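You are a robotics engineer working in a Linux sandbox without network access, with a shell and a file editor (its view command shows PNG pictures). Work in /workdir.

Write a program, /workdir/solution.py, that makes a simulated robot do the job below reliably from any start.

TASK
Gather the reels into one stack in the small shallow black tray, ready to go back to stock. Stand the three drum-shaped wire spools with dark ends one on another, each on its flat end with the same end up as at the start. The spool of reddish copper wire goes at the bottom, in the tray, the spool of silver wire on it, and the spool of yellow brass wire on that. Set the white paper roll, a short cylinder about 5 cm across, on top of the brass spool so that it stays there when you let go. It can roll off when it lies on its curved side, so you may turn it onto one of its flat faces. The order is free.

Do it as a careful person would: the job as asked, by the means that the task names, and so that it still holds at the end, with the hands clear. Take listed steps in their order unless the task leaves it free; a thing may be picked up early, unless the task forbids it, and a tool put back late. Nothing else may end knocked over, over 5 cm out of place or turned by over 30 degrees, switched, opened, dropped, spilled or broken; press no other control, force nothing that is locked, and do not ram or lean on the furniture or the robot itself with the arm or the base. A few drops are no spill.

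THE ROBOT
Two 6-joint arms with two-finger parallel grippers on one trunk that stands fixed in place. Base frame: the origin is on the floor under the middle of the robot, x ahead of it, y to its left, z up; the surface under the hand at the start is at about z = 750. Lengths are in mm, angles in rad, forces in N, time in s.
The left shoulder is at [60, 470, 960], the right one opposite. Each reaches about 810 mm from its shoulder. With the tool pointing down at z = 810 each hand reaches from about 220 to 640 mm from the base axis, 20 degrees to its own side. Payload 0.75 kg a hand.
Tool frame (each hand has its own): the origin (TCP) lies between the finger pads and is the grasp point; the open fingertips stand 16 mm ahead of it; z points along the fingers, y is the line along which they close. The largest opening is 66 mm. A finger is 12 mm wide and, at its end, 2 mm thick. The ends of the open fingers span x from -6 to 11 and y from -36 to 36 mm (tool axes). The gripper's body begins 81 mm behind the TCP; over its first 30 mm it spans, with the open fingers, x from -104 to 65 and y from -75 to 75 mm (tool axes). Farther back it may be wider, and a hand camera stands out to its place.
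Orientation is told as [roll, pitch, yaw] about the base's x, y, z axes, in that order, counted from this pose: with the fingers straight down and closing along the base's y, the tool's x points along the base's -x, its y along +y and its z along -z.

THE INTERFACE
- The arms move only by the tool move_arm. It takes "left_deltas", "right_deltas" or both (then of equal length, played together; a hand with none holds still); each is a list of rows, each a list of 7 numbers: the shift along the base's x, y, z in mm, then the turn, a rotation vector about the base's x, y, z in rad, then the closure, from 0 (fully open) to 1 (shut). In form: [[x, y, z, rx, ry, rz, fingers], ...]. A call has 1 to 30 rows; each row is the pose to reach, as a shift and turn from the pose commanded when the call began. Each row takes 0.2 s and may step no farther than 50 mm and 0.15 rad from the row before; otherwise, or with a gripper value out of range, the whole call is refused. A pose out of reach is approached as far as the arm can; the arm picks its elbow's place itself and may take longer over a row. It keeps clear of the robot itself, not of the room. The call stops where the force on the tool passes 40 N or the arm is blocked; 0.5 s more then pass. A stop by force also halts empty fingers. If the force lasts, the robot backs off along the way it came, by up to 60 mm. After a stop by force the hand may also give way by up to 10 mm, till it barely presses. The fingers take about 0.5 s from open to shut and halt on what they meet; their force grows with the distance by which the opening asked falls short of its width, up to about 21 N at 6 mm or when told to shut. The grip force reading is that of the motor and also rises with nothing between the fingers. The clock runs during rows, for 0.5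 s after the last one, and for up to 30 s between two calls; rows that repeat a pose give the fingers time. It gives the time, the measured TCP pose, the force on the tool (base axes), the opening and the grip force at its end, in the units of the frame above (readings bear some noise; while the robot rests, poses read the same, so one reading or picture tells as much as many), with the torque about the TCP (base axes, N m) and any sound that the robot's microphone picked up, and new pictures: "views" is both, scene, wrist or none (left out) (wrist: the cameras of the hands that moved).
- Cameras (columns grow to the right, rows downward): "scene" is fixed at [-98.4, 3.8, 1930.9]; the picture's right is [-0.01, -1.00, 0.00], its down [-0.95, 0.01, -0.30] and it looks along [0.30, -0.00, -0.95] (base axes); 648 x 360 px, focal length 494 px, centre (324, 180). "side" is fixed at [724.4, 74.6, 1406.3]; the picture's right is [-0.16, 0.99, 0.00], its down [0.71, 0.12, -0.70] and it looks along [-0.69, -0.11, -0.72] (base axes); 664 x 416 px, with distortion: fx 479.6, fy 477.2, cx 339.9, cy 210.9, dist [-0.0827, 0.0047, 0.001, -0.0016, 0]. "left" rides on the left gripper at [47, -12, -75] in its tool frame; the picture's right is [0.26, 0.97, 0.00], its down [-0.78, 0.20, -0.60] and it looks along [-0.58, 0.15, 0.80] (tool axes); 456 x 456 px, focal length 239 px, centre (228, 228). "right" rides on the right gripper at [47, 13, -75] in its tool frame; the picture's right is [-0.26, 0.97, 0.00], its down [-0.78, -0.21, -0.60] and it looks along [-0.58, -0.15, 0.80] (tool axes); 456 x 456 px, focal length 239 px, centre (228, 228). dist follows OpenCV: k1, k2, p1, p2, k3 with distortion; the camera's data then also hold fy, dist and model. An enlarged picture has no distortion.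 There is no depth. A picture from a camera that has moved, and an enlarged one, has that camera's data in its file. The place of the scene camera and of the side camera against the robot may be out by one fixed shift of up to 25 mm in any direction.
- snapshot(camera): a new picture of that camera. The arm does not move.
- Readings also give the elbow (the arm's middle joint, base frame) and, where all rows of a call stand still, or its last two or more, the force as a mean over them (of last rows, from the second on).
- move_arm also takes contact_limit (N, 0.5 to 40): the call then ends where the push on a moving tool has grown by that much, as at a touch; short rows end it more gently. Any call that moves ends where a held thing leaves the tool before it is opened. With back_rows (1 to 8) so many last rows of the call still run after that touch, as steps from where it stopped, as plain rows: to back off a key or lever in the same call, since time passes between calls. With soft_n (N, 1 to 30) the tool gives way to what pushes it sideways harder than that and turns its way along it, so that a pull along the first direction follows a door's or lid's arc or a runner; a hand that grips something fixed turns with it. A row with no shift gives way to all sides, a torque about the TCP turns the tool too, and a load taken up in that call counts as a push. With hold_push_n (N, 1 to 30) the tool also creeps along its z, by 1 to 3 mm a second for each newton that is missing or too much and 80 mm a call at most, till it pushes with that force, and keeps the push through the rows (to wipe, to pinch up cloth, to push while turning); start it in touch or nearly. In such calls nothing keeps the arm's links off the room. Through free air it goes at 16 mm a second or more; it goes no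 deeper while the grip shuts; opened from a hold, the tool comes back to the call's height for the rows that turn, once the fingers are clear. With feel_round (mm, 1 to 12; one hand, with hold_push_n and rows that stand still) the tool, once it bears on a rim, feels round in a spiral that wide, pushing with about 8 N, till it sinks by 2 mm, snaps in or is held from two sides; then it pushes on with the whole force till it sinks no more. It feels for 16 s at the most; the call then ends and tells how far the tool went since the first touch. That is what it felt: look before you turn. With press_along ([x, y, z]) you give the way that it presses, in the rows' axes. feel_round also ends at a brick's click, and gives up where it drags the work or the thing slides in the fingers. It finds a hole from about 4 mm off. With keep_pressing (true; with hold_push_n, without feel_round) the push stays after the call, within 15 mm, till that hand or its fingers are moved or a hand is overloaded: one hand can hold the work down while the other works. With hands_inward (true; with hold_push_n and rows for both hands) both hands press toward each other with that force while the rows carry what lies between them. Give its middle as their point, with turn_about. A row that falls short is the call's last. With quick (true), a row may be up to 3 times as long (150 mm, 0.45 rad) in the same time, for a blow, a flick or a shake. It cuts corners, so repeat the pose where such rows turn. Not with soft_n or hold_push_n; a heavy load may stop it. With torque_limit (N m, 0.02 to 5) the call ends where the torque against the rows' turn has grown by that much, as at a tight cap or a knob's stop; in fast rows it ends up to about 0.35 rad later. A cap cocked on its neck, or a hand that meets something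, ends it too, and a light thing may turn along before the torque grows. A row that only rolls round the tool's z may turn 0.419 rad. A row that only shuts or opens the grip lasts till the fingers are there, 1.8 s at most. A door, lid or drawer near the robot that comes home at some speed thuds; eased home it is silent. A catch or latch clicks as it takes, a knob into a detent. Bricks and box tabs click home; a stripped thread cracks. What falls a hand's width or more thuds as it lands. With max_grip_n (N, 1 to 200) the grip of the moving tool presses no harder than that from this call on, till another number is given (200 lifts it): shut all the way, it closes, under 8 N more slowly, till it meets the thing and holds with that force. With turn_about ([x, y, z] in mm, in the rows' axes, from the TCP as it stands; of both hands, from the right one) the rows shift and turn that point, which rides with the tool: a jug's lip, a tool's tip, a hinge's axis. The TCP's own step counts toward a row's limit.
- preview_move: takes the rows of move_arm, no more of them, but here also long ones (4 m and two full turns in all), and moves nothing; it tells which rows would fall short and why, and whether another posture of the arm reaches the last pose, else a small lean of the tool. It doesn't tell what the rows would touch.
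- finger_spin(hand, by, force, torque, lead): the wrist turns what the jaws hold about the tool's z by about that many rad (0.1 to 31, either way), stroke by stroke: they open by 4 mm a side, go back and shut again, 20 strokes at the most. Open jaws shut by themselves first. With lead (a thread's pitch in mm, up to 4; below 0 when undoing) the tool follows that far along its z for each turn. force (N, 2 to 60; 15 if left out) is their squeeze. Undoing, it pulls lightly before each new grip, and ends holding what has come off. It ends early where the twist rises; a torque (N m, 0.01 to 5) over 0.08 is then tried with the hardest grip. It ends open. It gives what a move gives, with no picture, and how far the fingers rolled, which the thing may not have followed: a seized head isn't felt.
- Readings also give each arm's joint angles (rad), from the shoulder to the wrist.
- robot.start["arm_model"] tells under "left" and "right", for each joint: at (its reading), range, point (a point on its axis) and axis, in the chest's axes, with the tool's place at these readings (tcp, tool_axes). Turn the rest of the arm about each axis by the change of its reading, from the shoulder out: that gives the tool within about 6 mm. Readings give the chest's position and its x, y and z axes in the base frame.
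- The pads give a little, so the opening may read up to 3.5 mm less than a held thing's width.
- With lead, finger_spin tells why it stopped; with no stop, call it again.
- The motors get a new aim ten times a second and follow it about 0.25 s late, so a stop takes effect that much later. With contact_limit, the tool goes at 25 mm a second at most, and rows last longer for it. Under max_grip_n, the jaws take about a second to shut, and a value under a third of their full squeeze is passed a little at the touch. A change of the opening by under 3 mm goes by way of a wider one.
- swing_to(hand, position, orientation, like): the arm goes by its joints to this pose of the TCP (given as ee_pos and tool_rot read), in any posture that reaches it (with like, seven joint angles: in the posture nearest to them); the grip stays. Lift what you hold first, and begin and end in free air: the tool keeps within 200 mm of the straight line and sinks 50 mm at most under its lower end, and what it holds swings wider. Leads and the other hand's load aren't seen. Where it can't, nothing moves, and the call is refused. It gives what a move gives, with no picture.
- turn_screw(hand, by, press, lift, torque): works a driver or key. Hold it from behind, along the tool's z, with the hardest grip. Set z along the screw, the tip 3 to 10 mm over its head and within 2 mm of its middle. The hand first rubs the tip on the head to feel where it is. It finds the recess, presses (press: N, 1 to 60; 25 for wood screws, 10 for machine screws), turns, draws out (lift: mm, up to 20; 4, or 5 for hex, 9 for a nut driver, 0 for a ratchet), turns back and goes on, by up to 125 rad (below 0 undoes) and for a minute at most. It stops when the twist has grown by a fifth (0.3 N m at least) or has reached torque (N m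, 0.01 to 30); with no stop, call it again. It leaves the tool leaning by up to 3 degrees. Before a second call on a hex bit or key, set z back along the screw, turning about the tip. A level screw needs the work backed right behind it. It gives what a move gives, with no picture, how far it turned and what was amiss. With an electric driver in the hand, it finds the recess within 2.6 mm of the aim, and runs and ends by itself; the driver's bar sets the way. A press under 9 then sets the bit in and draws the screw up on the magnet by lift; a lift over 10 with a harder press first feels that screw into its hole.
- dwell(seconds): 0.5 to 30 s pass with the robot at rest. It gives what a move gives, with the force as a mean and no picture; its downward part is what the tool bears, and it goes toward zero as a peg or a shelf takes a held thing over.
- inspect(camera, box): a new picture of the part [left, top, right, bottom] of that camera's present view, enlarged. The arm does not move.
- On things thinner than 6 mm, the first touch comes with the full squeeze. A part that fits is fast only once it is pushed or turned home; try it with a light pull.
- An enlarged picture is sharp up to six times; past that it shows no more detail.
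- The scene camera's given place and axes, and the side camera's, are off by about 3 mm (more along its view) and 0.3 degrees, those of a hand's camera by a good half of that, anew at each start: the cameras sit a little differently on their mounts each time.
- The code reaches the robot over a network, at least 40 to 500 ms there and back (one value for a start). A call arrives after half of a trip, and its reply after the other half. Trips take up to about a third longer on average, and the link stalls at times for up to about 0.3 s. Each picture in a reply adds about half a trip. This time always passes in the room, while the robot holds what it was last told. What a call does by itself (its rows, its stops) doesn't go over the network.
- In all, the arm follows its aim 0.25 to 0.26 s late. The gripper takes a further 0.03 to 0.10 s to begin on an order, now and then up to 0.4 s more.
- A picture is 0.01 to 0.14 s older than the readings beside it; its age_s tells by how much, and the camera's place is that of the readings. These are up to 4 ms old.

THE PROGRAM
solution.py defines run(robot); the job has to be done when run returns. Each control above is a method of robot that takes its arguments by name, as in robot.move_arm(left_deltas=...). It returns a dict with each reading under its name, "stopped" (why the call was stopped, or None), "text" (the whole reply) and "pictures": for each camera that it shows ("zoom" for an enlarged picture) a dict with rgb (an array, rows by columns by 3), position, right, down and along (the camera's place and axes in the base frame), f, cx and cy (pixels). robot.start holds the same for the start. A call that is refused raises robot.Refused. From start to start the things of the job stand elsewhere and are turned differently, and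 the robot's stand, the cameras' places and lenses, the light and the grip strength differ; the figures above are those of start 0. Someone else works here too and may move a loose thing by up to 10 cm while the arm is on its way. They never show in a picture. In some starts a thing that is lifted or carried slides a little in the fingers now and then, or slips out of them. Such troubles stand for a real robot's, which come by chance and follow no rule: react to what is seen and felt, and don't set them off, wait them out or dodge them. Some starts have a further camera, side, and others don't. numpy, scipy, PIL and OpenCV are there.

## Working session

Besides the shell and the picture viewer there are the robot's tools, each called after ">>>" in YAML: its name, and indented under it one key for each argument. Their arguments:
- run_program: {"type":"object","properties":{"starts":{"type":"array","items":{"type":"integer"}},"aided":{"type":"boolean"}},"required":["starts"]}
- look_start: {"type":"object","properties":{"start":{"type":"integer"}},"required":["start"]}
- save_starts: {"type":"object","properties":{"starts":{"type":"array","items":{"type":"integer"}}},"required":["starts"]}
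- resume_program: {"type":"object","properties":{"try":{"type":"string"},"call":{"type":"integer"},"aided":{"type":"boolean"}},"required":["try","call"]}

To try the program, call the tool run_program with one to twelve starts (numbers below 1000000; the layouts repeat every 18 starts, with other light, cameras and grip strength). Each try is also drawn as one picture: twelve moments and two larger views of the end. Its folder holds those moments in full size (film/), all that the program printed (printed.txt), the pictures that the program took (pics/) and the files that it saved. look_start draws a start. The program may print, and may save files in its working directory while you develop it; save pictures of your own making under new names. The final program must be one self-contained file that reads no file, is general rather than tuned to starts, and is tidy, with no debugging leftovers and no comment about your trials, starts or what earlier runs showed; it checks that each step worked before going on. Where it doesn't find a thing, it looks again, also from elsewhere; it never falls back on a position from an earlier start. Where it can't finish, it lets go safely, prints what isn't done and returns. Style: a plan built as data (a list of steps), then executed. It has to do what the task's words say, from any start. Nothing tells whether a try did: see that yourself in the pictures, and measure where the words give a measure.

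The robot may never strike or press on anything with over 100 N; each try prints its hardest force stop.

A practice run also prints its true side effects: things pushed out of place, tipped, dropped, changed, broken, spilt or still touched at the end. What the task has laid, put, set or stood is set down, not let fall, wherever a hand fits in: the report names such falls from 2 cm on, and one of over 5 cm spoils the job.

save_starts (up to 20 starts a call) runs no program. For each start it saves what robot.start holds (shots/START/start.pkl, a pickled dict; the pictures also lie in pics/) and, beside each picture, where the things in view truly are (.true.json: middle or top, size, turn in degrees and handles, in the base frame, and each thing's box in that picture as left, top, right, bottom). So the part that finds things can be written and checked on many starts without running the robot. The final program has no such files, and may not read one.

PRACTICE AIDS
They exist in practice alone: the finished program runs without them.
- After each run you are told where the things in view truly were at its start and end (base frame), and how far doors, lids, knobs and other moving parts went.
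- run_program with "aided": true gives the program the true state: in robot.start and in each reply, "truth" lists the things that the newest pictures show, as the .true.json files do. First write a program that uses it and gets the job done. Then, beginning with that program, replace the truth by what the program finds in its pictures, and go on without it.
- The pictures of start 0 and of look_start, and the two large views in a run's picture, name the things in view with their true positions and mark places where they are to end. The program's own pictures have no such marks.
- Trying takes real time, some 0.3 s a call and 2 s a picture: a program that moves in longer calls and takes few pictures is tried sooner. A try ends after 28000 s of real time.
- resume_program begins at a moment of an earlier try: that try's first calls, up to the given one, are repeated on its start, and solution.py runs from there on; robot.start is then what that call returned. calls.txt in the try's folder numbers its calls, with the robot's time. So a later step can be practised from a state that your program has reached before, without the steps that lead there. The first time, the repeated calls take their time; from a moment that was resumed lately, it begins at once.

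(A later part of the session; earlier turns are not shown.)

```bash
cd /workdir; cat src/60_job.py
```

```text
# --------------------------------------------------------------------- job

SAFE_Z = 895.0      # an empty hand travels at least this high
WORK_AREA = np.array([400.0, 0.0, TABLE_Z]), (215.0, 470.0)
SWEEP = [np.array([x, y, TABLE_Z]) for x, way in ((280, 1), (450, -1)) for y in way * np.array([300, 100, -100, -300])]
SURE_FIT, GOOD_FIT, DIM_FIT = 0.72, 0.64, 0.42  # an outline's support: past doubt, against the bench, against the tray


class Setback(Exception):
    """A step did not work out; it may be tried again."""


class Job:
    def __init__(self, robot):
        self.arms = [Arm(robot, side) for side in ("left", "right")]
        self.scene = SceneCamera(robot)
        shapes = {"tray": TRAY, **dict.fromkeys(WIRES, SPOOL), "roll": ROLL}
        self.things = {name: Thing(name, shape) for name, shape in shapes.items()}
        self.bench = Bench(self.arms, list(self.things.values()))
        self.tray = self.things["tray"]
        self.checked, self.hands_free, self.dropped = True, True, False

    # ---- moving

    def moved(self, arm, stopped):
        arm.parked = False
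        if arm.held and arm.gap < 2 * arm.held.shape.radius - 15:
            raise Setback(f"the {self.lose_load(arm).name} left the fingers")
        if stopped:
            self.checked = False
            raise Setback(f"the {arm.side} arm was stopped: {stopped}")

    def move(self, arm, *goals, **options):
        self.moved(arm, arm.move(*goals, **options))

    def park(self, but=None):
        """Draw the hands back to their own sides."""
        for arm in self.arms:
            if arm is not but and not arm.parked:
                out = np.sign(arm.chain.shoulder[1])
                goal = Pose([300, 400 * out, 1000], tool_axes(-0.5 * out, 0))
                self.move(arm, *route(self.bench, arm, goal, SAFE_Z))
                arm.parked = True

    def reaches(self, arm, *poses):
        self.park(but=arm)
        return arm.reaches(poses)

    def travel(self, arm, goal):
        """Take the hand to the goal: high when it is empty, and no higher than need be when it holds something."""
        self.park(but=arm)
        floor = min(arm.pose.p[2], goal.p[2]) if arm.held else SAFE_Z
        self.move(arm, *route(self.bench, arm, goal, floor))

    def hover(self, arm, goal, above, look, tolerance):
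        """Come to rest over a goal that is renewed after each look, within tolerance along the tool's x and y."""
        def misses():
            off, side = (goal().p - arm.pose.p), arm.pose.R[:, 1]
            return np.abs([off @ np.cross(side, UP), off @ side]) / tolerance

        for attempt in range(5):
            if arm.pose.p[2] < goal().p[2] + above + 8:
                self.move(arm, goal().shifted((above + 14) * UP), goal().shifted(above * UP), pace=8)
            else:
                self.move(arm, goal().shifted(above * UP), pace=8)
            look()
            off = arm.pose.step_to(goal().shifted(above * UP))
            if np.linalg.norm(off[:2]) < 4 + attempt and np.linalg.norm(off[3:]) < 0.04 + 0.005 * attempt:
                for trim in range(4):
                    if misses().max() < 1 + 0.15 * (attempt + trim):
                        return
                    self.moved(arm, arm.creep(Pose([*goal().p[:2], arm.pose.p[2]], goal().R), SIDEWAYS))
        raise Setback(f"the {arm.side} hand doesn't come to rest where it should")

    def lower(self, arm, goal, beyond):
        """Go straight down till the hand is at the goal or something bears it; returns how far above the goal it is."""
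        for extra in (0, 2, 4):
            height = arm.pose.p[2]
            self.moved(arm, arm.creep(goal.shifted(-(beyond + extra) * UP), DOWNWARD))
            if arm.pose.p[2] < goal.p[2] + 2.5 - beyond / 3 or arm.pose.p[2] > height - 0.5:
                break
        return arm.pose.p[2] - goal.p[2]

    def rise(self, arm, by):
        self.moved(arm, arm.creep(arm.pose.shifted(by * UP), DOWNWARD))

    # ---- seeing

    def watch(self, point, height=130.0, without=(), turned=0):
        """Take a hand's camera to a good view of the point and return that arm; turned asks for another side."""
        poses = []
        for arm, pose in vantages(self.bench, point, height, without):
            if all(np.linalg.norm(pose.p - other.p) > 80 for other in poses):
                if len(poses) < turned:
                    poses.append(pose)
                elif self.reaches(arm, pose):
                    self.travel(arm, pose)
                    arm.calibrate()
                    return arm
        return None

    def picture(self, arm, *things):
        """A picture, enlarged round where the things should be."""
        self.bench.loosen(arm)
        spare = max(8 + 3 * np.sqrt(np.diag(self.bench.doubt(arm, thing))[:2].max()) for thing in things)
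        points = [thing.pose.apply(thing.shape.hull(spare)) for thing in things]
        view = arm.view(np.vstack(points + ([load_points(arm)] if arm.held else [])))
        if arm.held:
            self.measure_grip(arm, view)
            view.cover(load_points(arm), 0.012)
        return view

    def measure(self, arm, view, thing):
        """Whether the thing is about where it should be, or None if too little is in view; learns from the fit."""
        doubt = 4 * (self.bench.doubt(arm, thing) + np.diag(FIT_FLOOR ** 2))
        wide = np.sqrt(np.diag(doubt))
        heights = (0,) if wide[2] < 5 else 0.6 * wide[2] * np.array([-1, 0, 1])
        yaws = (0,) if wide[5] < 0.08 or (thing.shape.cylinders and is_upright(thing.pose)) else (-0.07, 0, 0.07)
        poses = [thing.pose.nudged(np.array([0, 0, z, 0, 0, yaw])) for z in heights for yaw in yaws]
        starts = [thing.pose] + starts_near(view, thing.shape, poses, 4 + 1.5 * wide[:2].max())
        fit = fit_shape(view, thing.shape, starts, np.linalg.inv(doubt), thing.pose, self.bench.occluders(thing))
        if fit.seen < (0.15 if fit.support > GOOD_FIT else 0.25):
            return None
        off = thing.pose.step_to(fit.pose)
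        if fit.support < (DIM_FIT if thing.base else GOOD_FIT) or off @ np.linalg.solve(doubt, off) > 14:
            return False
        self.bench.learn(arm, thing, fit)
        return True

    def measure_pile(self, arm, top):
        """Measure the tray and the top of the pile in it; returns the verdict on each."""
        view = self.picture(arm, *top.pile())
        return {thing: self.measure(arm, view, thing) for thing in dict.fromkeys([self.tray, top])}

    def measure_grip(self, arm, view):
        """See where the load sits in the fingers; it may have slid or swung there."""
        fit = fit_held(view, arm.held.shape, arm.pose * arm.grip, arm.pose.R[:, 1], self.bench.occluders(arm.held))
        if fit.support > DIM_FIT:
            arm.grip = arm.pose.inverse() * fit.pose
        elif fit.support < 0.33 and fit.seen > 0.5:
            raise Setback(f"can't see how the {arm.held.name} sits in the fingers")

    def require(self, arm, thing):
        """Make sure that the thing is where it should be."""
        if not self.measure(arm, self.picture(arm, thing), thing):
            thing.forget()
            raise Setback(f"the {thing.name} is not where it was")

    def floor_under(self, shape, point):
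        """The point on the bench, or on the tray's floor, on which the shape would rest there."""
        tray = shape is not TRAY and self.tray.pose
        inside = tray and (np.abs(tray.inverse().apply(point)[:2]) < (TRAY_L / 2 - 20, TRAY_W / 2 - 20)).all()
        return np.r_[point[:2], TABLE_Z + (TRAY_FLOOR if inside else 0)]

    def fit_resting(self, view, shape, point, reach, hops=8):
        """The best fit of a shape that rests in any way near the point."""
        floor = self.floor_under(shape, point)
        poses = sum(shape.rests(floor), [])
        if hops:
            poses += [pose.shifted(z * UP) for pose in poses[:1] if shape.cylinders for z in (-8, 0, 8)]
            poses += shape.leans(floor) if self.dropped else []
        return fit_shape(view, shape, starts_near(view, shape, poses, reach), spread(20, 0.06, 0.3, 12), hops=hops)

    def sightings(self, eye, view, shape, centre, reach, wanted):
        """Places in the view that still look like the shape when enlarged, and where no known thing stands."""
        def is_new(pose, fits=()):
            others = [fit.pose for fit in fits] + [thing.pose for thing in self.bench.known()
                                                   if thing.shape.cylinders and shape.cylinders]
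            return all(np.linalg.norm((pose.p - other.p)[:2]) > 35 for other in others)

        guesses = [guess for poses in shape.rests(centre) for guess in search_shape(view, shape, poses, reach, 7)]
        fits = [self.fit_resting(view, shape, guess.p, 8, hops=0) for guess in guesses if is_new(guess)]
        found = []
        for fit in sorted(fits, reverse=True)[:wanted + 5]:
            if sum(sure.support > SURE_FIT for sure in found) < wanted and fit.support > 0.45 and is_new(fit.pose, found):
                fit = self.fit_resting(eye.view(fit.pose.apply(shape.hull(20))), shape, fit.pose.p, 14)
                if fit.support > 0.56 and fit.seen > 0.3 and is_new(fit.pose, found):
                    found.append(fit)
        return [(shape, fit.pose.p) for fit in sorted(found, reverse=True)[:wanted]]

    def examine(self, shape, point):
        """Look closely at a sighting, from other sides too if need be, and enter it under its name."""
        for turned in range(3):
            arm = self.watch(np.r_[point[:2], TABLE_Z + 15], turned=turned)
            if arm is None:
                return
            self.bench.loosen(arm)
            fit = self.fit_resting(view := arm.view(Pose(point).apply(shape.hull(40))), shape, point, 45)
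            name = wire_colour(view, fit.pose) if shape is SPOOL else "tray" if shape is TRAY else "roll"
            if fit.support > GOOD_FIT + 0.04 and fit.seen > 0.6 and name:
                return self.enter(arm, self.things[name], fit)
            if turned and fit.support < 0.55:
                return

    def enter(self, arm, thing, fit):
        """Take a thing to rest where it has been found; what stands in the tray has gone with it."""
        rests = sum(thing.shape.rests(self.floor_under(thing.shape, fit.pose.p)), [])
        rest = min(rests, key=lambda pose: np.abs(pose.R - fit.expected.R).sum())
        riders = self.top().pile()[:-1] if thing is self.tray else []
        thing.forget()
        if self.dropped and abs(math.asin(fit.pose.R[2, 2]) - math.asin(rest.R[2, 2])) > 0.1:
            self.bench.put(thing, fit.pose, spread(30, 0.1, 0.3, 5))
        else:
            self.bench.put(thing, rest, spread(30, 0.006, 0.3, 0.5))
        self.bench.learn(arm, thing, fit)
        for rider in riders:
            self.bench.put(rider, Pose(np.r_[thing.pose.p[:2], rider.pose.p[2]]), spread(8, 0.02, 0.15, 1.5))

    # ---- handling

    def choose_grasp(self, thing, base):
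        for grasp in grasps(self.bench, thing, base)[:12]:
            if self.reaches(grasp.arm, grasp.pose(thing).shifted(80 * UP), grasp.pose(thing)):
                return grasp
        return None

    def take(self, grasp, thing):
        arm, shape = grasp.arm, thing.shape
        top = max(post[3] for post in shape.footprint(thing.pose))
        above = top + 29 - grasp.pose(thing).p[2]
        self.bench.tried.append(grasp.pose(thing))
        self.travel(arm, grasp.pose(thing).shifted((above + 40) * UP))
        arm.calibrate()
        self.require(arm, thing)
        self.hover(arm, lambda: grasp.pose(thing), above, lambda: self.require(arm, thing),
                   (2.0, 0.3 * (33 - shape.radius)))
        if self.lower(arm, grasp.pose(thing), 0.0) > 5:
            raise Setback(f"the fingers met something on their way down round the {thing.name}")
        arm.set_fingers(1.0)
        thing.forget()
        if not 2 * shape.radius - 12 < arm.gap < 2 * shape.radius + 3:
            raise Setback(f"the fingers didn't close on the {thing.name}")
        arm.held, arm.grip = thing, arm.pose.inverse() * thing.last
        arm.grip.p[1] = 0.0
        self.rise(arm, 25)
        self.measure_grip(arm, arm.view(load_points(arm)))

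    def set_on(self, grasp, base):
        arm, thing = grasp.arm, grasp.arm.held

        def goal():
            return grasp.end_pose(arm.grip, thing, base)

        def adapt():
            """A swing in the fingers may call for another heading of the hand."""
            if setting_cost(self.bench, grasp, arm.grip, thing, base) == math.inf:
                ways = [replace(grasp, end_yaw=grasp.end_yaw + spin) for spin in TWISTS]
                ways = best_first([(setting_cost(self.bench, way, arm.grip, thing, base) + abs(spin), way)
                                   for way, spin in zip(ways, TWISTS)])
                if not ways:
                    raise Setback(f"the {thing.name} sits badly in the fingers")
                grasp.end_yaw = ways[0][0].end_yaw
                return True
            return False

        def look():
            seen = self.measure_pile(arm, base)
            if seen[self.tray] is False and not seen[base]:
                raise Setback(f"the {base.name} is no longer under the {thing.name}")
            if adapt():
                self.rise(arm, 20)
                self.travel(arm, goal().shifted(26 * UP))

        adapt()
        self.checked = False
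        for pose in outlooks(self.bench, arm, base, goal())[:12:4]:
            self.travel(arm, pose)
            if self.measure_pile(arm, base)[base]:
                break
        else:
            raise Setback(f"the {base.name} is not where it was")
        adapt()
        self.travel(arm, goal().shifted(26 * UP))
        for _ in range(3):
            self.hover(arm, goal, 12, look, (1.8, 1.8))
            self.lower(arm, goal(), 3.0)
            look()
            off = arm.pose.step_to(goal())
            if np.linalg.norm(off[:2]) < 4.5 and abs(off[2]) < 6 and np.linalg.norm(off[3:]) < 0.15:
                break
        else:
            raise Setback(f"the {thing.name} doesn't settle on the {base.name}")
        self.enter_on_pile(arm, base, 4.0)
        self.let_go(arm)

    def enter_on_pile(self, arm, base, doubt):
        standing = np.r_[(arm.pose * arm.grip).p[:2], base.seat[2] + arm.held.shape.height / 2]
        self.bench.put(arm.held, Pose(standing), spread(doubt, 0.02, 0.15, 1.5))
        arm.held.base = base

    def set_down(self, arm, goals):
        """Set the load on the bench, at the first of the tool poses where nothing turns out to be under it."""
        for goal in goals:
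            self.travel(arm, goal.shifted(25 * UP))
            if self.lower(arm, goal, 6.0) < 7:
                break
        arm.held.last = arm.pose * arm.grip
        self.let_go(arm)

    def let_go(self, arm):
        arm.held = None
        arm.set_fingers(0.0)
        self.rise(arm, 28)
        self.move(arm, arm.pose.shifted(28 * UP), pace=14)

    def lose_load(self, arm):
        """A thing that is lost right over the pile is first looked for on top of it."""
        thing, top = arm.held, self.top()
        thing.last = arm.pose * arm.grip
        if top.base and np.linalg.norm((thing.last.p - top.seat)[:2]) < 25:
            self.enter_on_pile(arm, top, 8.0)
        arm.held, self.checked, self.dropped = None, False, True
        return thing

    def hand_over(self, thing, base):
        """Stand the thing at a free place from which an arm can take it to the base."""
        for spot in free_spots(self.bench, thing):
            standing = Thing(thing.name, thing.shape, Pose(spot.seat + thing.shape.height / 2 * UP))
            grasp = grasps(self.bench, standing, base) and self.choose_grasp(thing, spot)
            if grasp:
                self.take(grasp, thing)
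                arm = grasp.arm
                return self.set_down(arm, [grasp.end_pose(arm.grip, thing, spot)] + put_downs(self.bench, arm))
        raise Setback(f"no arm can take the {thing.name} to the {base.name}")

    # ---- steps

    def missing(self):
        return [thing for thing in self.things.values() if thing.pose is None]

    def top(self):
        return max(self.things.values(), key=lambda thing: len(thing.pile()))

    def free_hands(self):
        """After a setback: set down what a hand holds, where it took it if it can, and lift the hands."""
        for arm in self.arms:
            if arm.held:
                self.set_down(arm, put_downs(self.bench, arm))
            elif arm.closure or arm.pose.p[2] < SAFE_Z - 10:
                self.let_go(arm)
        self.hands_free = True

    def find_things(self):
        """Find what is missing: near where it last was, then in the scene picture, then all over the bench."""
        last_places = [np.r_[thing.last.p[:2], TABLE_Z] for thing in self.missing() if thing.last]
        for place in last_places + [None] + SWEEP:
            shapes = [thing.shape for thing in self.missing()]
            if not shapes:
                return
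            if place is None:
                self.park()
                eye, (centre, reach) = self.scene, WORK_AREA
            else:
                eye, centre, reach = self.watch(place, 230.0), place, (125.0, 125.0)
            if eye:
                view = eye.view()
                seen = [sighting for shape in dict.fromkeys(shapes)
                        for sighting in self.sightings(eye, view, shape, centre, reach, shapes.count(shape))]
                for shape, point in sorted(seen, key=lambda sighting: sighting[1][1]):
                    self.examine(shape, point)
        if self.missing():
            raise Setback("can't find the " + ", the ".join(thing.name for thing in self.missing()))

    def check_pile(self):
        """See that the topmost thing stands level and centred on its base."""
        top, tray_seen = self.top(), False
        for turned in range(3):
            arm = self.watch(top.seat - 10 * UP, without=top.pile(), turned=turned)
            seen = self.measure_pile(arm, top) if arm else {}
            tray_seen = tray_seen or seen.get(self.tray)
            if seen.get(top):
                break
        else:
            lost = top if tray_seen else self.tray
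            lost.forget()
            raise Setback(f"the {lost.name} is not where it was")
        if top.base:
            along, across, _ = top.base.pose.inverse().apply(top.pose.p)
            top.askew = math.hypot(along / (4 if top.base is self.tray else 1), across) > 8
        self.checked = True

    def stack(self, thing, base):
        grasp = self.choose_grasp(thing, base)
        if grasp:
            self.take(grasp, thing)
            self.set_on(grasp, base)
        else:
            self.hand_over(thing, base)


# -------------------------------------------------------------------- plan

@dataclass
class Step:
    what: str
    action: object
    done: object
    names: tuple = ()

    def things(self, job):
        return [job.things[name] for name in self.names]


def stacking(name, base):
    return Step(f"stand the {name} on the {base}", Job.stack,
                lambda job, thing, base: thing.base is base and not thing.askew, (name, base))


FREE_HANDS = Step("free the hands", Job.free_hands, lambda job: job.hands_free)
CLEAR_HANDS = Step("draw the hands clear", Job.park, lambda job: all(arm.parked for arm in job.arms))

# The first step that isn't done is taken next, so the first three come round again whenever they are needed.
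PLAN = [
    FREE_HANDS,
    Step("find the tray, the spools and the roll", Job.find_things, lambda job: not job.missing()),
    Step("see that the stack stands", Job.check_pile, lambda job: job.checked),
    stacking("copper spool", "tray"),
    stacking("silver spool", "copper spool"),
    stacking("brass spool", "silver spool"),
    stacking("roll", "brass spool"),
    CLEAR_HANDS,
]
WIND_UP = [FREE_HANDS, CLEAR_HANDS]


def left_to_do(job, plan):
    return [step for step in plan if not step.done(job, *step.things(job))]


def execute(robot, job, plan, setbacks, steps=60):
    """Take steps till the plan is done, or till it has had so many setbacks or steps."""
    while left_to_do(job, plan) and setbacks and steps:
        step, steps = left_to_do(job, plan)[0], steps - 1
        try:
            step.action(job, *step.things(job))
        except (Setback, robot.Refused) as why:
            print(f"While trying to {step.what}: {why}.")
            setbacks, job.hands_free = setbacks - 1, False


def run(robot):
    job = Job(robot)
    execute(robot, job, PLAN, setbacks=10)
    execute(robot, job, WIND_UP, setbacks=3)
    undone = [step.what for step in left_to_do(job, PLAN)]
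    print(f"Not done: {'; '.join(undone)}." if undone else "The stack stands in the tray.")
```

```bash
cd /workdir; cat src/20_vision.py; cat src/40_bench.py
```

```text
# ------------------------------------------------------------------ vision

# The shares of red, green and blue in each wire, under light that leaves the bench white.
WIRES = {"copper spool": (0.51, 0.31, 0.18), "silver spool": (0.32, 0.335, 0.345), "brass spool": (0.405, 0.365, 0.23)}


def camera_of(picture):
    axes = np.array([picture["right"], picture["down"], picture["along"]]).T
    return Pose(picture["position"], Rotation.from_matrix(axes).as_matrix())


class View:
    """A picture and its camera. mask marks the pixels that may show the thing sought."""

    def __init__(self, picture, camera=None):
        self.camera = camera or camera_of(picture)
        self.focal = picture["f"]
        self.centre = np.array([picture["cx"], picture["cy"]]) - 0.5
        self.rgb = np.asarray(picture["rgb"], np.float32)
        self.mask = np.zeros(self.rgb.shape[:2], np.uint8)
        self.mask[3:-3, 3:-3] = 1
        r, g, b = np.moveaxis(self.rgb, 2, 0)
        self.grey = cv2.GaussianBlur((r + g + b) / 3, (0, 0), 0.7)
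        self.yellow = cv2.GaussianBlur((r + g) / 2 - b, (0, 0), 1.2)
        self.bright = np.percentile(self.grey[::4, ::4], 85)
        self._directions = {}

    def project(self, points):
        local = (points - self.camera.p) @ self.camera.R
        return self.centre + self.focal * local[..., :2] / np.maximum(local[..., 2:], 1.0)

    def shows(self, pixels):
        return self.sample(self.mask, pixels, 0) > 0

    @staticmethod
    def sample(image, pixels, order=1):
        return ndimage.map_coordinates(image, [pixels[..., 1], pixels[..., 0]], order=order, mode="nearest")

    def box(self, points):
        """The part of the picture, shaped like the whole, that shows as much of the points as it can."""
        size, pixels = np.array(self.mask.shape[::-1], float), self.project(points)
        low, high = np.clip(pixels.min(0), 0, size), np.clip(pixels.max(0), 0, size)
        span = size * np.clip(((high - low) / size).max(), 0.2, 1.0)
        corner = np.clip((low + high - span) / 2, 0, size - span)
        return [int(value) for value in np.r_[corner, corner + span]]

    def cover(self, points, margin):
        """Mask out a convex body, given by its corners, and an angle of margin round it."""
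        hull = cv2.convexHull(np.clip(self.project(points), -2e4, 2e4).round().astype(np.int32))
        cv2.fillConvexPoly(self.mask, hull, 0)
        cv2.polylines(self.mask, [hull], True, 0, 2 * round(margin * self.focal) + 1)

    def outline(self, shape, pose, others=()):
        """The shape's edge points that this view shows: own coordinates, pixels, pixel normals, weights."""
        points, tangents, weights = shape.edges(pose.inverse().apply(self.camera.p))
        placed = pose.apply(points)
        pixels = self.project(placed)
        along = unit(self.project(pose.apply(points + 0.1 * tangents)) - pixels + 1e-9)
        seen = self.shows(pixels)
        for other, other_pose in others:
            into = other_pose.inverse()
            seen &= ~other.hides(into.apply(placed), into.apply(self.camera.p))
        normals = np.c_[-along[:, 1], along[:, 0]]
        normals *= np.where(((pixels - self.project(pose.p)) * normals).sum(1) < 0, -1, 1)[:, None]
        return points[seen], pixels[seen], normals[seen], weights[seen]

    def edges_across(self, pixels, normals, reach, darker, count=4):
        """The strongest edges along each outward normal: their offsets, and strengths from 0 to 1."""
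        offsets = np.arange(-reach - 1, reach + 1.01, 0.5)
        sideways = np.c_[normals[:, 1], -normals[:, 0]]
        grid = (pixels[:, None, None] + offsets[:, None, None] * normals[:, None, None]
                + np.array([-1.5, 0.0, 1.5])[:, None] * sideways[:, None, None])
        grey = self.sample(self.grey, grid).mean(2)
        rise = np.gradient(grey, 0.5, axis=1)
        slope = np.hypot(rise, 2 * np.gradient(self.sample(self.yellow, grid).mean(2), 0.5, axis=1))
        strength = slope ** 2 / (slope ** 2 + 3.0 ** 2)
        onto_bench = (rise > 0) * np.clip(np.roll(grey, -2, axis=1) / (0.5 * self.bright), 0, 1) ** 2
        strength *= 1 - darker[:, None] * (1 - onto_bench)
        slope = slope * (grey + 20) ** 1.2
        before, here, after = slope[:, :-2], slope[:, 1:-1], slope[:, 2:]
        peak = (here > before) & (here >= after) & self.shows(grid[:, 1:-1, 1])
        place = offsets[1:-1] + 0.25 * (after - before) / np.maximum(2 * here - before - after, 1e-6)
        strength = strength[:, 1:-1] * peak
        best = np.argsort(-strength, axis=1)[:, :count]
        return np.take_along_axis(place, best, 1), np.take_along_axis(strength, best, 1)

    def directions(self, blur):
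        """For each pixel a complex number: its edge's strength, at twice the angle of the edge's normal."""
        if blur not in self._directions:
            xx = yy = xy = 0
            for image in (self.grey, 2 * self.yellow):
                gy, gx = np.gradient(image)
                xx, yy, xy = xx + gx * gx, yy + gy * gy, xy + gx * gy
            sharp = np.dstack([xx - yy, 2 * xy]) * (self.mask / (xx + yy + 4.0 ** 2))[..., None]
            blurred = cv2.GaussianBlur(sharp, (0, 0), blur) @ np.array([1, 1j], np.complex64)
            self._directions[blur] = blurred / (np.abs(blurred) + 0.4 / blur)
        return self._directions[blur]

    def paleness(self, points):
        """How like white paper the picture is at the points, from 0 to 1."""
        pixels = self.project(points)
        grey, yellow = self.sample(self.grey, pixels) + 1, self.sample(self.yellow, pixels)
        return np.clip((grey / self.bright - 0.45) / 0.3, 0, 1) * np.clip((0.45 - np.abs(yellow) / grey) / 0.15, 0, 1)


@dataclass
class Fit:
    pose: Pose
    expected: Pose
    support: float = 0.0            # share of the visible outline that lies on edges of the picture
    seen: float = 0.0               # share of the outline that is in view
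    information: np.ndarray = 0.0   # what the picture tells of the pose
    score: float = -9.0

    def __lt__(self, other):
        return self.score < other.score


def spread(shift, tilt, spin, height=None):
    """The information matrix of a pose that is known to these standard deviations."""
    return np.diag(1.0 / np.array([shift, shift, height or shift, tilt, tilt, spin]) ** 2)


def settle_shape(view, shape, pose, expected, prior, others, reach):
    """Move the shape from pose till its outline lies on the nearest edges, held near expected by prior."""
    for reach_now, widths, caution in ((reach, reach * np.array([1, 0.7, 0.5, 0.3, 0.2]), 3), (3, (1.2, 1, 0.8), 0)):
        points, pixels, normals, weights = view.outline(shape, pose, others)
        if len(points) < 12:
            return Fit(pose, expected)
        offsets, strengths = view.edges_across(pixels, normals, reach_now, shape.darker * (weights == 1))
        alone = (strengths[:, 0] / (strengths.sum(1) + 1e-6)) ** caution    # lone edges can't be mistaken

        def across(candidate):
            return ((view.project(candidate.apply(points)) - pixels) * normals).sum(1)

        slopes = np.array([across(pose.nudged(step)) / step.sum()
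                           for step in np.diag([0.1, 0.1, 0.1, 0.002, 0.002, 0.002])]).T
        for width in widths:
            misses = offsets - across(pose)[:, None]
            pulls = strengths / (1 + (misses / width) ** 2 / 2) ** 2
            rows = np.arange(len(points)), pulls.argmax(1)
            trust = pulls[rows] * weights * alone / max(width, 1.5) ** 2
            information = (slopes.T * trust) @ slopes
            pull = slopes.T @ (trust * misses[rows]) + prior @ pose.step_to(expected)
            pose = pose.nudged(np.linalg.solve(information + prior, pull))
    agreement = (strengths * np.exp(-0.5 * ((offsets - across(pose)[:, None]) / 0.9) ** 2)).max(1)
    support = float(agreement @ weights / weights.sum())
    seen = min(1.0, weights.sum() / shape.edges(pose.inverse().apply(view.camera.p))[2].sum())
    off = pose.step_to(expected)
    return Fit(pose, expected, support, seen, information, support * min(1.0, 0.6 + seen) - 0.006 * off @ prior @ off)


def fit_shape(view, shape, starts, prior, expected=None, others=(), hops=8):
    """The best fit from any of starts, held near expected or else its start. Hops take it off neighbouring edges."""
    fits = sorted((settle_shape(view, shape, start, expected or start, prior, others, 8.0) for start in starts),
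                  reverse=True)
    best, chance = fits[0], np.random.default_rng(0)
    for fit in (fits * 5)[:5]:
        for _ in range(hops):
            hop = np.linalg.cholesky(np.linalg.inv(fit.information / 40 + prior)) @ chance.standard_normal(6)
            fit = max(fit, settle_shape(view, shape, fit.pose.nudged(hop), fit.expected, prior, others, 6.0))
        best = max(best, fit)
        if best.support > 0.74:
            break
    return best


def fit_held(view, shape, expected, side, others):
    """The fit of a thing that is gripped along side: as it sat before, unless it has plainly slid or swung."""
    axes = turn_onto(UP, side)
    both = np.kron(np.eye(2), axes)
    still = fit_shape(view, shape, [expected], both @ spread(1.0, 0.01, 0.015) @ both.T, expected, others, hops=0)
    if still.support > 0.85:
        return still
    poses = [expected.nudged(np.r_[0, 0, 0, swing * side]) for swing in np.linspace(-0.7, 0.7, 15)]
    starts = [expected] + starts_near(view, shape, poses, 14, axes)
    slid = fit_shape(view, shape, starts, both @ spread(8, 0.03, 0.3, 1.5) @ both.T, expected, others)
    return slid if slid.score > still.score + 0.06 else still


def starts_near(view, shape, poses, reach, axes=np.eye(3)):
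    """For each of poses, its likeliest shifts of up to reach."""
    count = math.ceil(4 / len(poses))
    return [start for pose in poses
            for start in search_shape(view, shape, [pose], (reach, reach), count, axes) or [pose]]


def search_shape(view, shape, poses, reach, count, axes=np.eye(3)):
    """The likeliest places of the shape within reach of any of poses, along the first two of axes."""
    distance = np.linalg.norm(poses[0].p - view.camera.p)
    blur = max(1.0, round(2.6 * view.focal / distance) / 2)
    directions, pitch = view.directions(blur), 1.3 * blur * distance / view.focal
    xs, ys = (np.arange(-half, half + pitch, pitch) for half in reach)
    shifts = np.stack(np.meshgrid(xs, ys, [0.0], indexing="ij"), -1)[:, :, 0] @ axes.T
    tile = max(8, int(0.12 * distance / pitch))
    scores = np.zeros((len(poses), len(xs), len(ys)), np.float32)
    for k, i, j in itertools.product(range(len(poses)), range(0, len(xs), tile), range(0, len(ys), tile)):
        cells = np.s_[i:i + tile, j:j + tile]
        scores[k][cells] = outline_scores(view, directions, shape, poses[k], shifts[cells])
    best = scores.max(0)
    peaks = np.argwhere((best == ndimage.maximum_filter(best, int(14 / pitch) | 1)) & (best > 0.1))
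    peaks = sorted(peaks, key=lambda ij: -best[tuple(ij)])[:count]
    return [poses[scores[:, i, j].argmax()].shifted(shifts[i, j]) for i, j in peaks]


def outline_scores(view, directions, shape, pose, shifts):
    """How well the outline matches the edge directions at each of some nearby shifts."""
    centred = pose.shifted(shifts.mean((0, 1)))
    if (centred.p - view.camera.p) @ view.camera.R[:, 2] < 40:
        return 0.0
    points, tangents, weights = (a[::2] for a in shape.edges(centred.inverse().apply(view.camera.p)))
    outline = view.project(centred.apply(points))
    along = unit(view.project(centred.apply(points + 0.1 * tangents)) - outline + 1e-9)
    pattern = (along[:, 1] - 1j * along[:, 0]) ** 2 * weights
    middles = view.project(pose.p + shifts)
    size = np.linalg.norm(centred.p - view.camera.p) / np.linalg.norm(pose.p + shifts - view.camera.p, axis=2)
    u, v = (np.clip(middles[..., k, None] + 0.5 + size[..., None] * (outline - view.project(centred.p))[:, k],
                    0, view.mask.shape[1 - k] - 1).astype(int) for k in (0, 1))
    shown = view.mask[v, u]
    scores = ((directions[v, u] * shown) @ pattern.conj()).real / np.maximum(shown @ weights, 0.6 * weights.sum())
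    if shape.pale:
        scores = scores * view.paleness(pose.apply(shape.hull(-10)[::6]) + shifts[..., None, :]).mean(-1)
    return scores


def wire_colour(view, pose):
    """The name of the wire on a spool, or None if the picture doesn't show it plainly."""
    points = np.vstack([ring(WIRE_R, z, 72, 0)[0] for z in np.linspace(-8, 8, 9)])
    pixels = view.project(pose.apply(points[~SPOOL.hides(points, pose.inverse().apply(view.camera.p))]))
    pixels = pixels[view.shows(pixels)]
    if len(pixels) < 30:
        return None
    white = view.rgb[view.grey >= 0.9 * view.bright].mean(0)
    colour = np.array([view.sample(channel, pixels).mean() for channel in np.moveaxis(view.rgb, 2, 0)]) / white
    miss, name = min((np.linalg.norm(colour / colour.sum() - shares), name) for name, shares in WIRES.items())
    return name if miss < 0.055 else None


class Fingertips(Shape):
    """The edges of the two fingers that stand out against the bench, in the tool frame."""
    TIP_FRONT, TIP_BACK = np.array([8.55, 0.75, 17.1]), np.array([-1.5, 0.4, 16.2])
    RIDGE, INNER = np.array([0.151, 0.468, -0.871]), np.array([-0.341, 0.094, -0.935])

    def __init__(self, gap):
        self.half = np.array([0.0, gap / 2, 0.0])

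    def all_edges(self, eye):
        parts = []
        for start, way, length, count in ((self.TIP_FRONT, self.RIDGE, 30, 24), (self.TIP_BACK, self.INNER, 30, 24),
                                          (self.TIP_FRONT, unit(self.TIP_BACK - self.TIP_FRONT), 8.5, 8)):
            line = self.half + start + np.outer(np.linspace(1.5, length, count), way)
            for mirror in ([1, 1, 1], [1, -1, 1]):
                parts.append((line * mirror, np.tile(way * mirror, (count, 1)), np.ones(count)))
        return joined(parts)

    def bodies(self):
        """The corners of each finger."""
        flip = np.array([-1, 1, 1])
        corners = np.array([self.TIP_FRONT, self.TIP_BACK, self.TIP_FRONT + 85 * self.RIDGE,
                            self.TIP_FRONT + 80 * self.INNER * flip, self.TIP_BACK + 85 * self.INNER,
                            self.TIP_BACK + 85 * self.RIDGE * flip]) + self.half
        return corners, corners * [1, -1, 1]


# ------------------------------------------------------------------- bench

FAR = 1e5
ROBOT_BASE = [(PLATE_FRONT - 10 - FAR, 0.0, FAR, PLATE_TOP - 10)] + [(60.0, y, 100.0, 1000.0) for y in (470.0, -470.0)]
CLUTTER_TOP, JUG_TOP = 850.0, 910.0     # how high the other things at the back of the bench are taken to be
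ARM_DOUBT = np.array([0.015, 0.012, 0.015, 0.035, 0.035, 0.07, 5.0, 5.0, 5.0])
FIT_FLOOR = np.array([0.25, 0.25, 0.4, 0.008, 0.008, 0.008])


@dataclass(eq=False)
class Thing:
    name: str
    shape: Shape
    pose: Pose = None       # None while it isn't known
    last: Pose = None       # where it was before that
    base: "Thing" = None    # what it has been set on
    askew: bool = False     # it stands off the middle of that

    @property
    def seat(self):
        """The middle of the face on which the next thing is to stand."""
        return self.pose.p + self.shape.seat * UP

    def pile(self):
        """It and all that it stands on, from the top down."""
        return [self] + (self.base.pile() if self.base else [])

    def forget(self):
        self.pose, self.last, self.base, self.askew = None, self.pose or self.last, None, False


def hand_points(gap):
    """Points on the outside of the fingers, the gripper's body and its camera, in the tool frame."""
    points = []
    for back in (0, 6, 12, 20, 30, 42, 56, 72, 90):
        for x in (-2 - 0.37 * back, 4, 9 + 0.27 * back):
            for y in (gap / 2 + 0.1 * back, min(gap / 2 + 2 + 0.54 * back, 75)):
                points += [(x, y, 17 - back), (x, -y, 17 - back)]
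    points += [(x, y, z) for x in np.linspace(-104, 65, 7) for y in np.linspace(-75, 75, 6) for z in (-81, -111)]
    points += [(65, y, -60) for y in (-35, 0, 35)]
    return np.array(points + [(x, y, -WRIST) for x in (-60, 60) for y in (-60, 60)])


def gaps(points, posts):
    """How far each point is beside and above each of some upright posts, given as rows of x, y, radius and top."""
    x, y, radius, top = np.array(posts).T
    return np.hypot(points[:, :1] - x, points[:, 1:2] - y) - radius, points[:, 2:] - top


def clearance(points, posts):
    return np.maximum(*gaps(points, posts)).min()


class Bench:
    """A Kalman filter of where the things stand and of how far each arm is from its readings."""

    def __init__(self, arms, things):
        self.arms, self.things = arms, things
        ends = np.cumsum([9] * len(arms) + [6] * len(things))
        self.slots = dict(zip(arms + things, map(slice, np.r_[0, ends], ends)))
        self.covariance = np.diag(np.r_[np.tile(ARM_DOUBT, len(arms)), np.ones(6 * len(things))] ** 2)
        self.places = []    # where things have been seen to rest, so where there is bench
        self.tried = []     # the tool poses at which things were to be taken

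    def known(self, without=()):
        return [thing for thing in self.things if thing.pose is not None and thing not in without]

    def put(self, thing, pose, information):
        """Enter a thing anew."""
        slot = self.slots[thing]
        self.covariance[slot] = self.covariance[:, slot] = 0.0
        self.covariance[slot, slot] = np.linalg.inv(information)
        thing.pose = pose
        self.places.append(pose.p[:2])

    def loosen(self, arm):
        """Allow for the play and the bending that the arm's way since its last picture has brought."""
        way = np.linalg.norm(arm.q - arm.q_seen)
        joints = np.arange(6) + self.slots[arm].start
        self.covariance[joints, joints] += min(0.0005 + 0.02 * math.sqrt(way) / 3, 0.007) ** 2
        arm.q_seen = arm.q

    def relation(self, arm, thing):
        """How each unknown moves the thing in the eyes of the arm's camera."""
        lever = np.eye(6)
        lever[:3, 3:] = np.cross(np.eye(3), thing.pose.p - arm.pose.p).T
        relation = np.zeros((6, len(self.covariance)))
        relation[:, self.slots[arm]] = -lever @ error_effect(arm.jacobian)
        relation[:, self.slots[thing]] = np.eye(6)
        return relation

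    def doubt(self, arm, thing):
        relation = self.relation(arm, thing)
        return relation @ self.covariance @ relation.T

    def learn(self, arm, thing, fit):
        relation = self.relation(arm, thing)
        noise = np.linalg.inv(fit.information / 16 + spread(1000, 10, 10)) + np.diag(FIT_FLOOR ** 2)
        gain = self.covariance @ relation.T @ np.linalg.inv(self.doubt(arm, thing) + noise)
        change = gain @ thing.pose.step_to(fit.pose)
        self.covariance -= gain @ relation @ self.covariance
        for other in self.arms:
            other.errors = other.errors + change[self.slots[other]]
        for other in self.known():
            other.pose = other.pose.nudged(change[self.slots[other]])

    def posts(self, without=()):
        """What a hand has to keep clear of."""
        return ROBOT_BASE + [post for thing in self.known(without) for post in thing.shape.footprint(thing.pose)]

    def clutter(self):
        """The part of the bench that lies beyond the things of the job; it is tallest on the left."""
        begins = max([380.0] + [x for x, _ in self.places]) + 45
        return [(begins + FAR, 0.0, FAR, CLUTTER_TOP), (begins + 490, 480.0, 500.0, JUG_TOP)]

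    def occluders(self, thing):
        return [(other.shape, other.pose) for other in self.known([thing]) if other.shape.cylinders]
```

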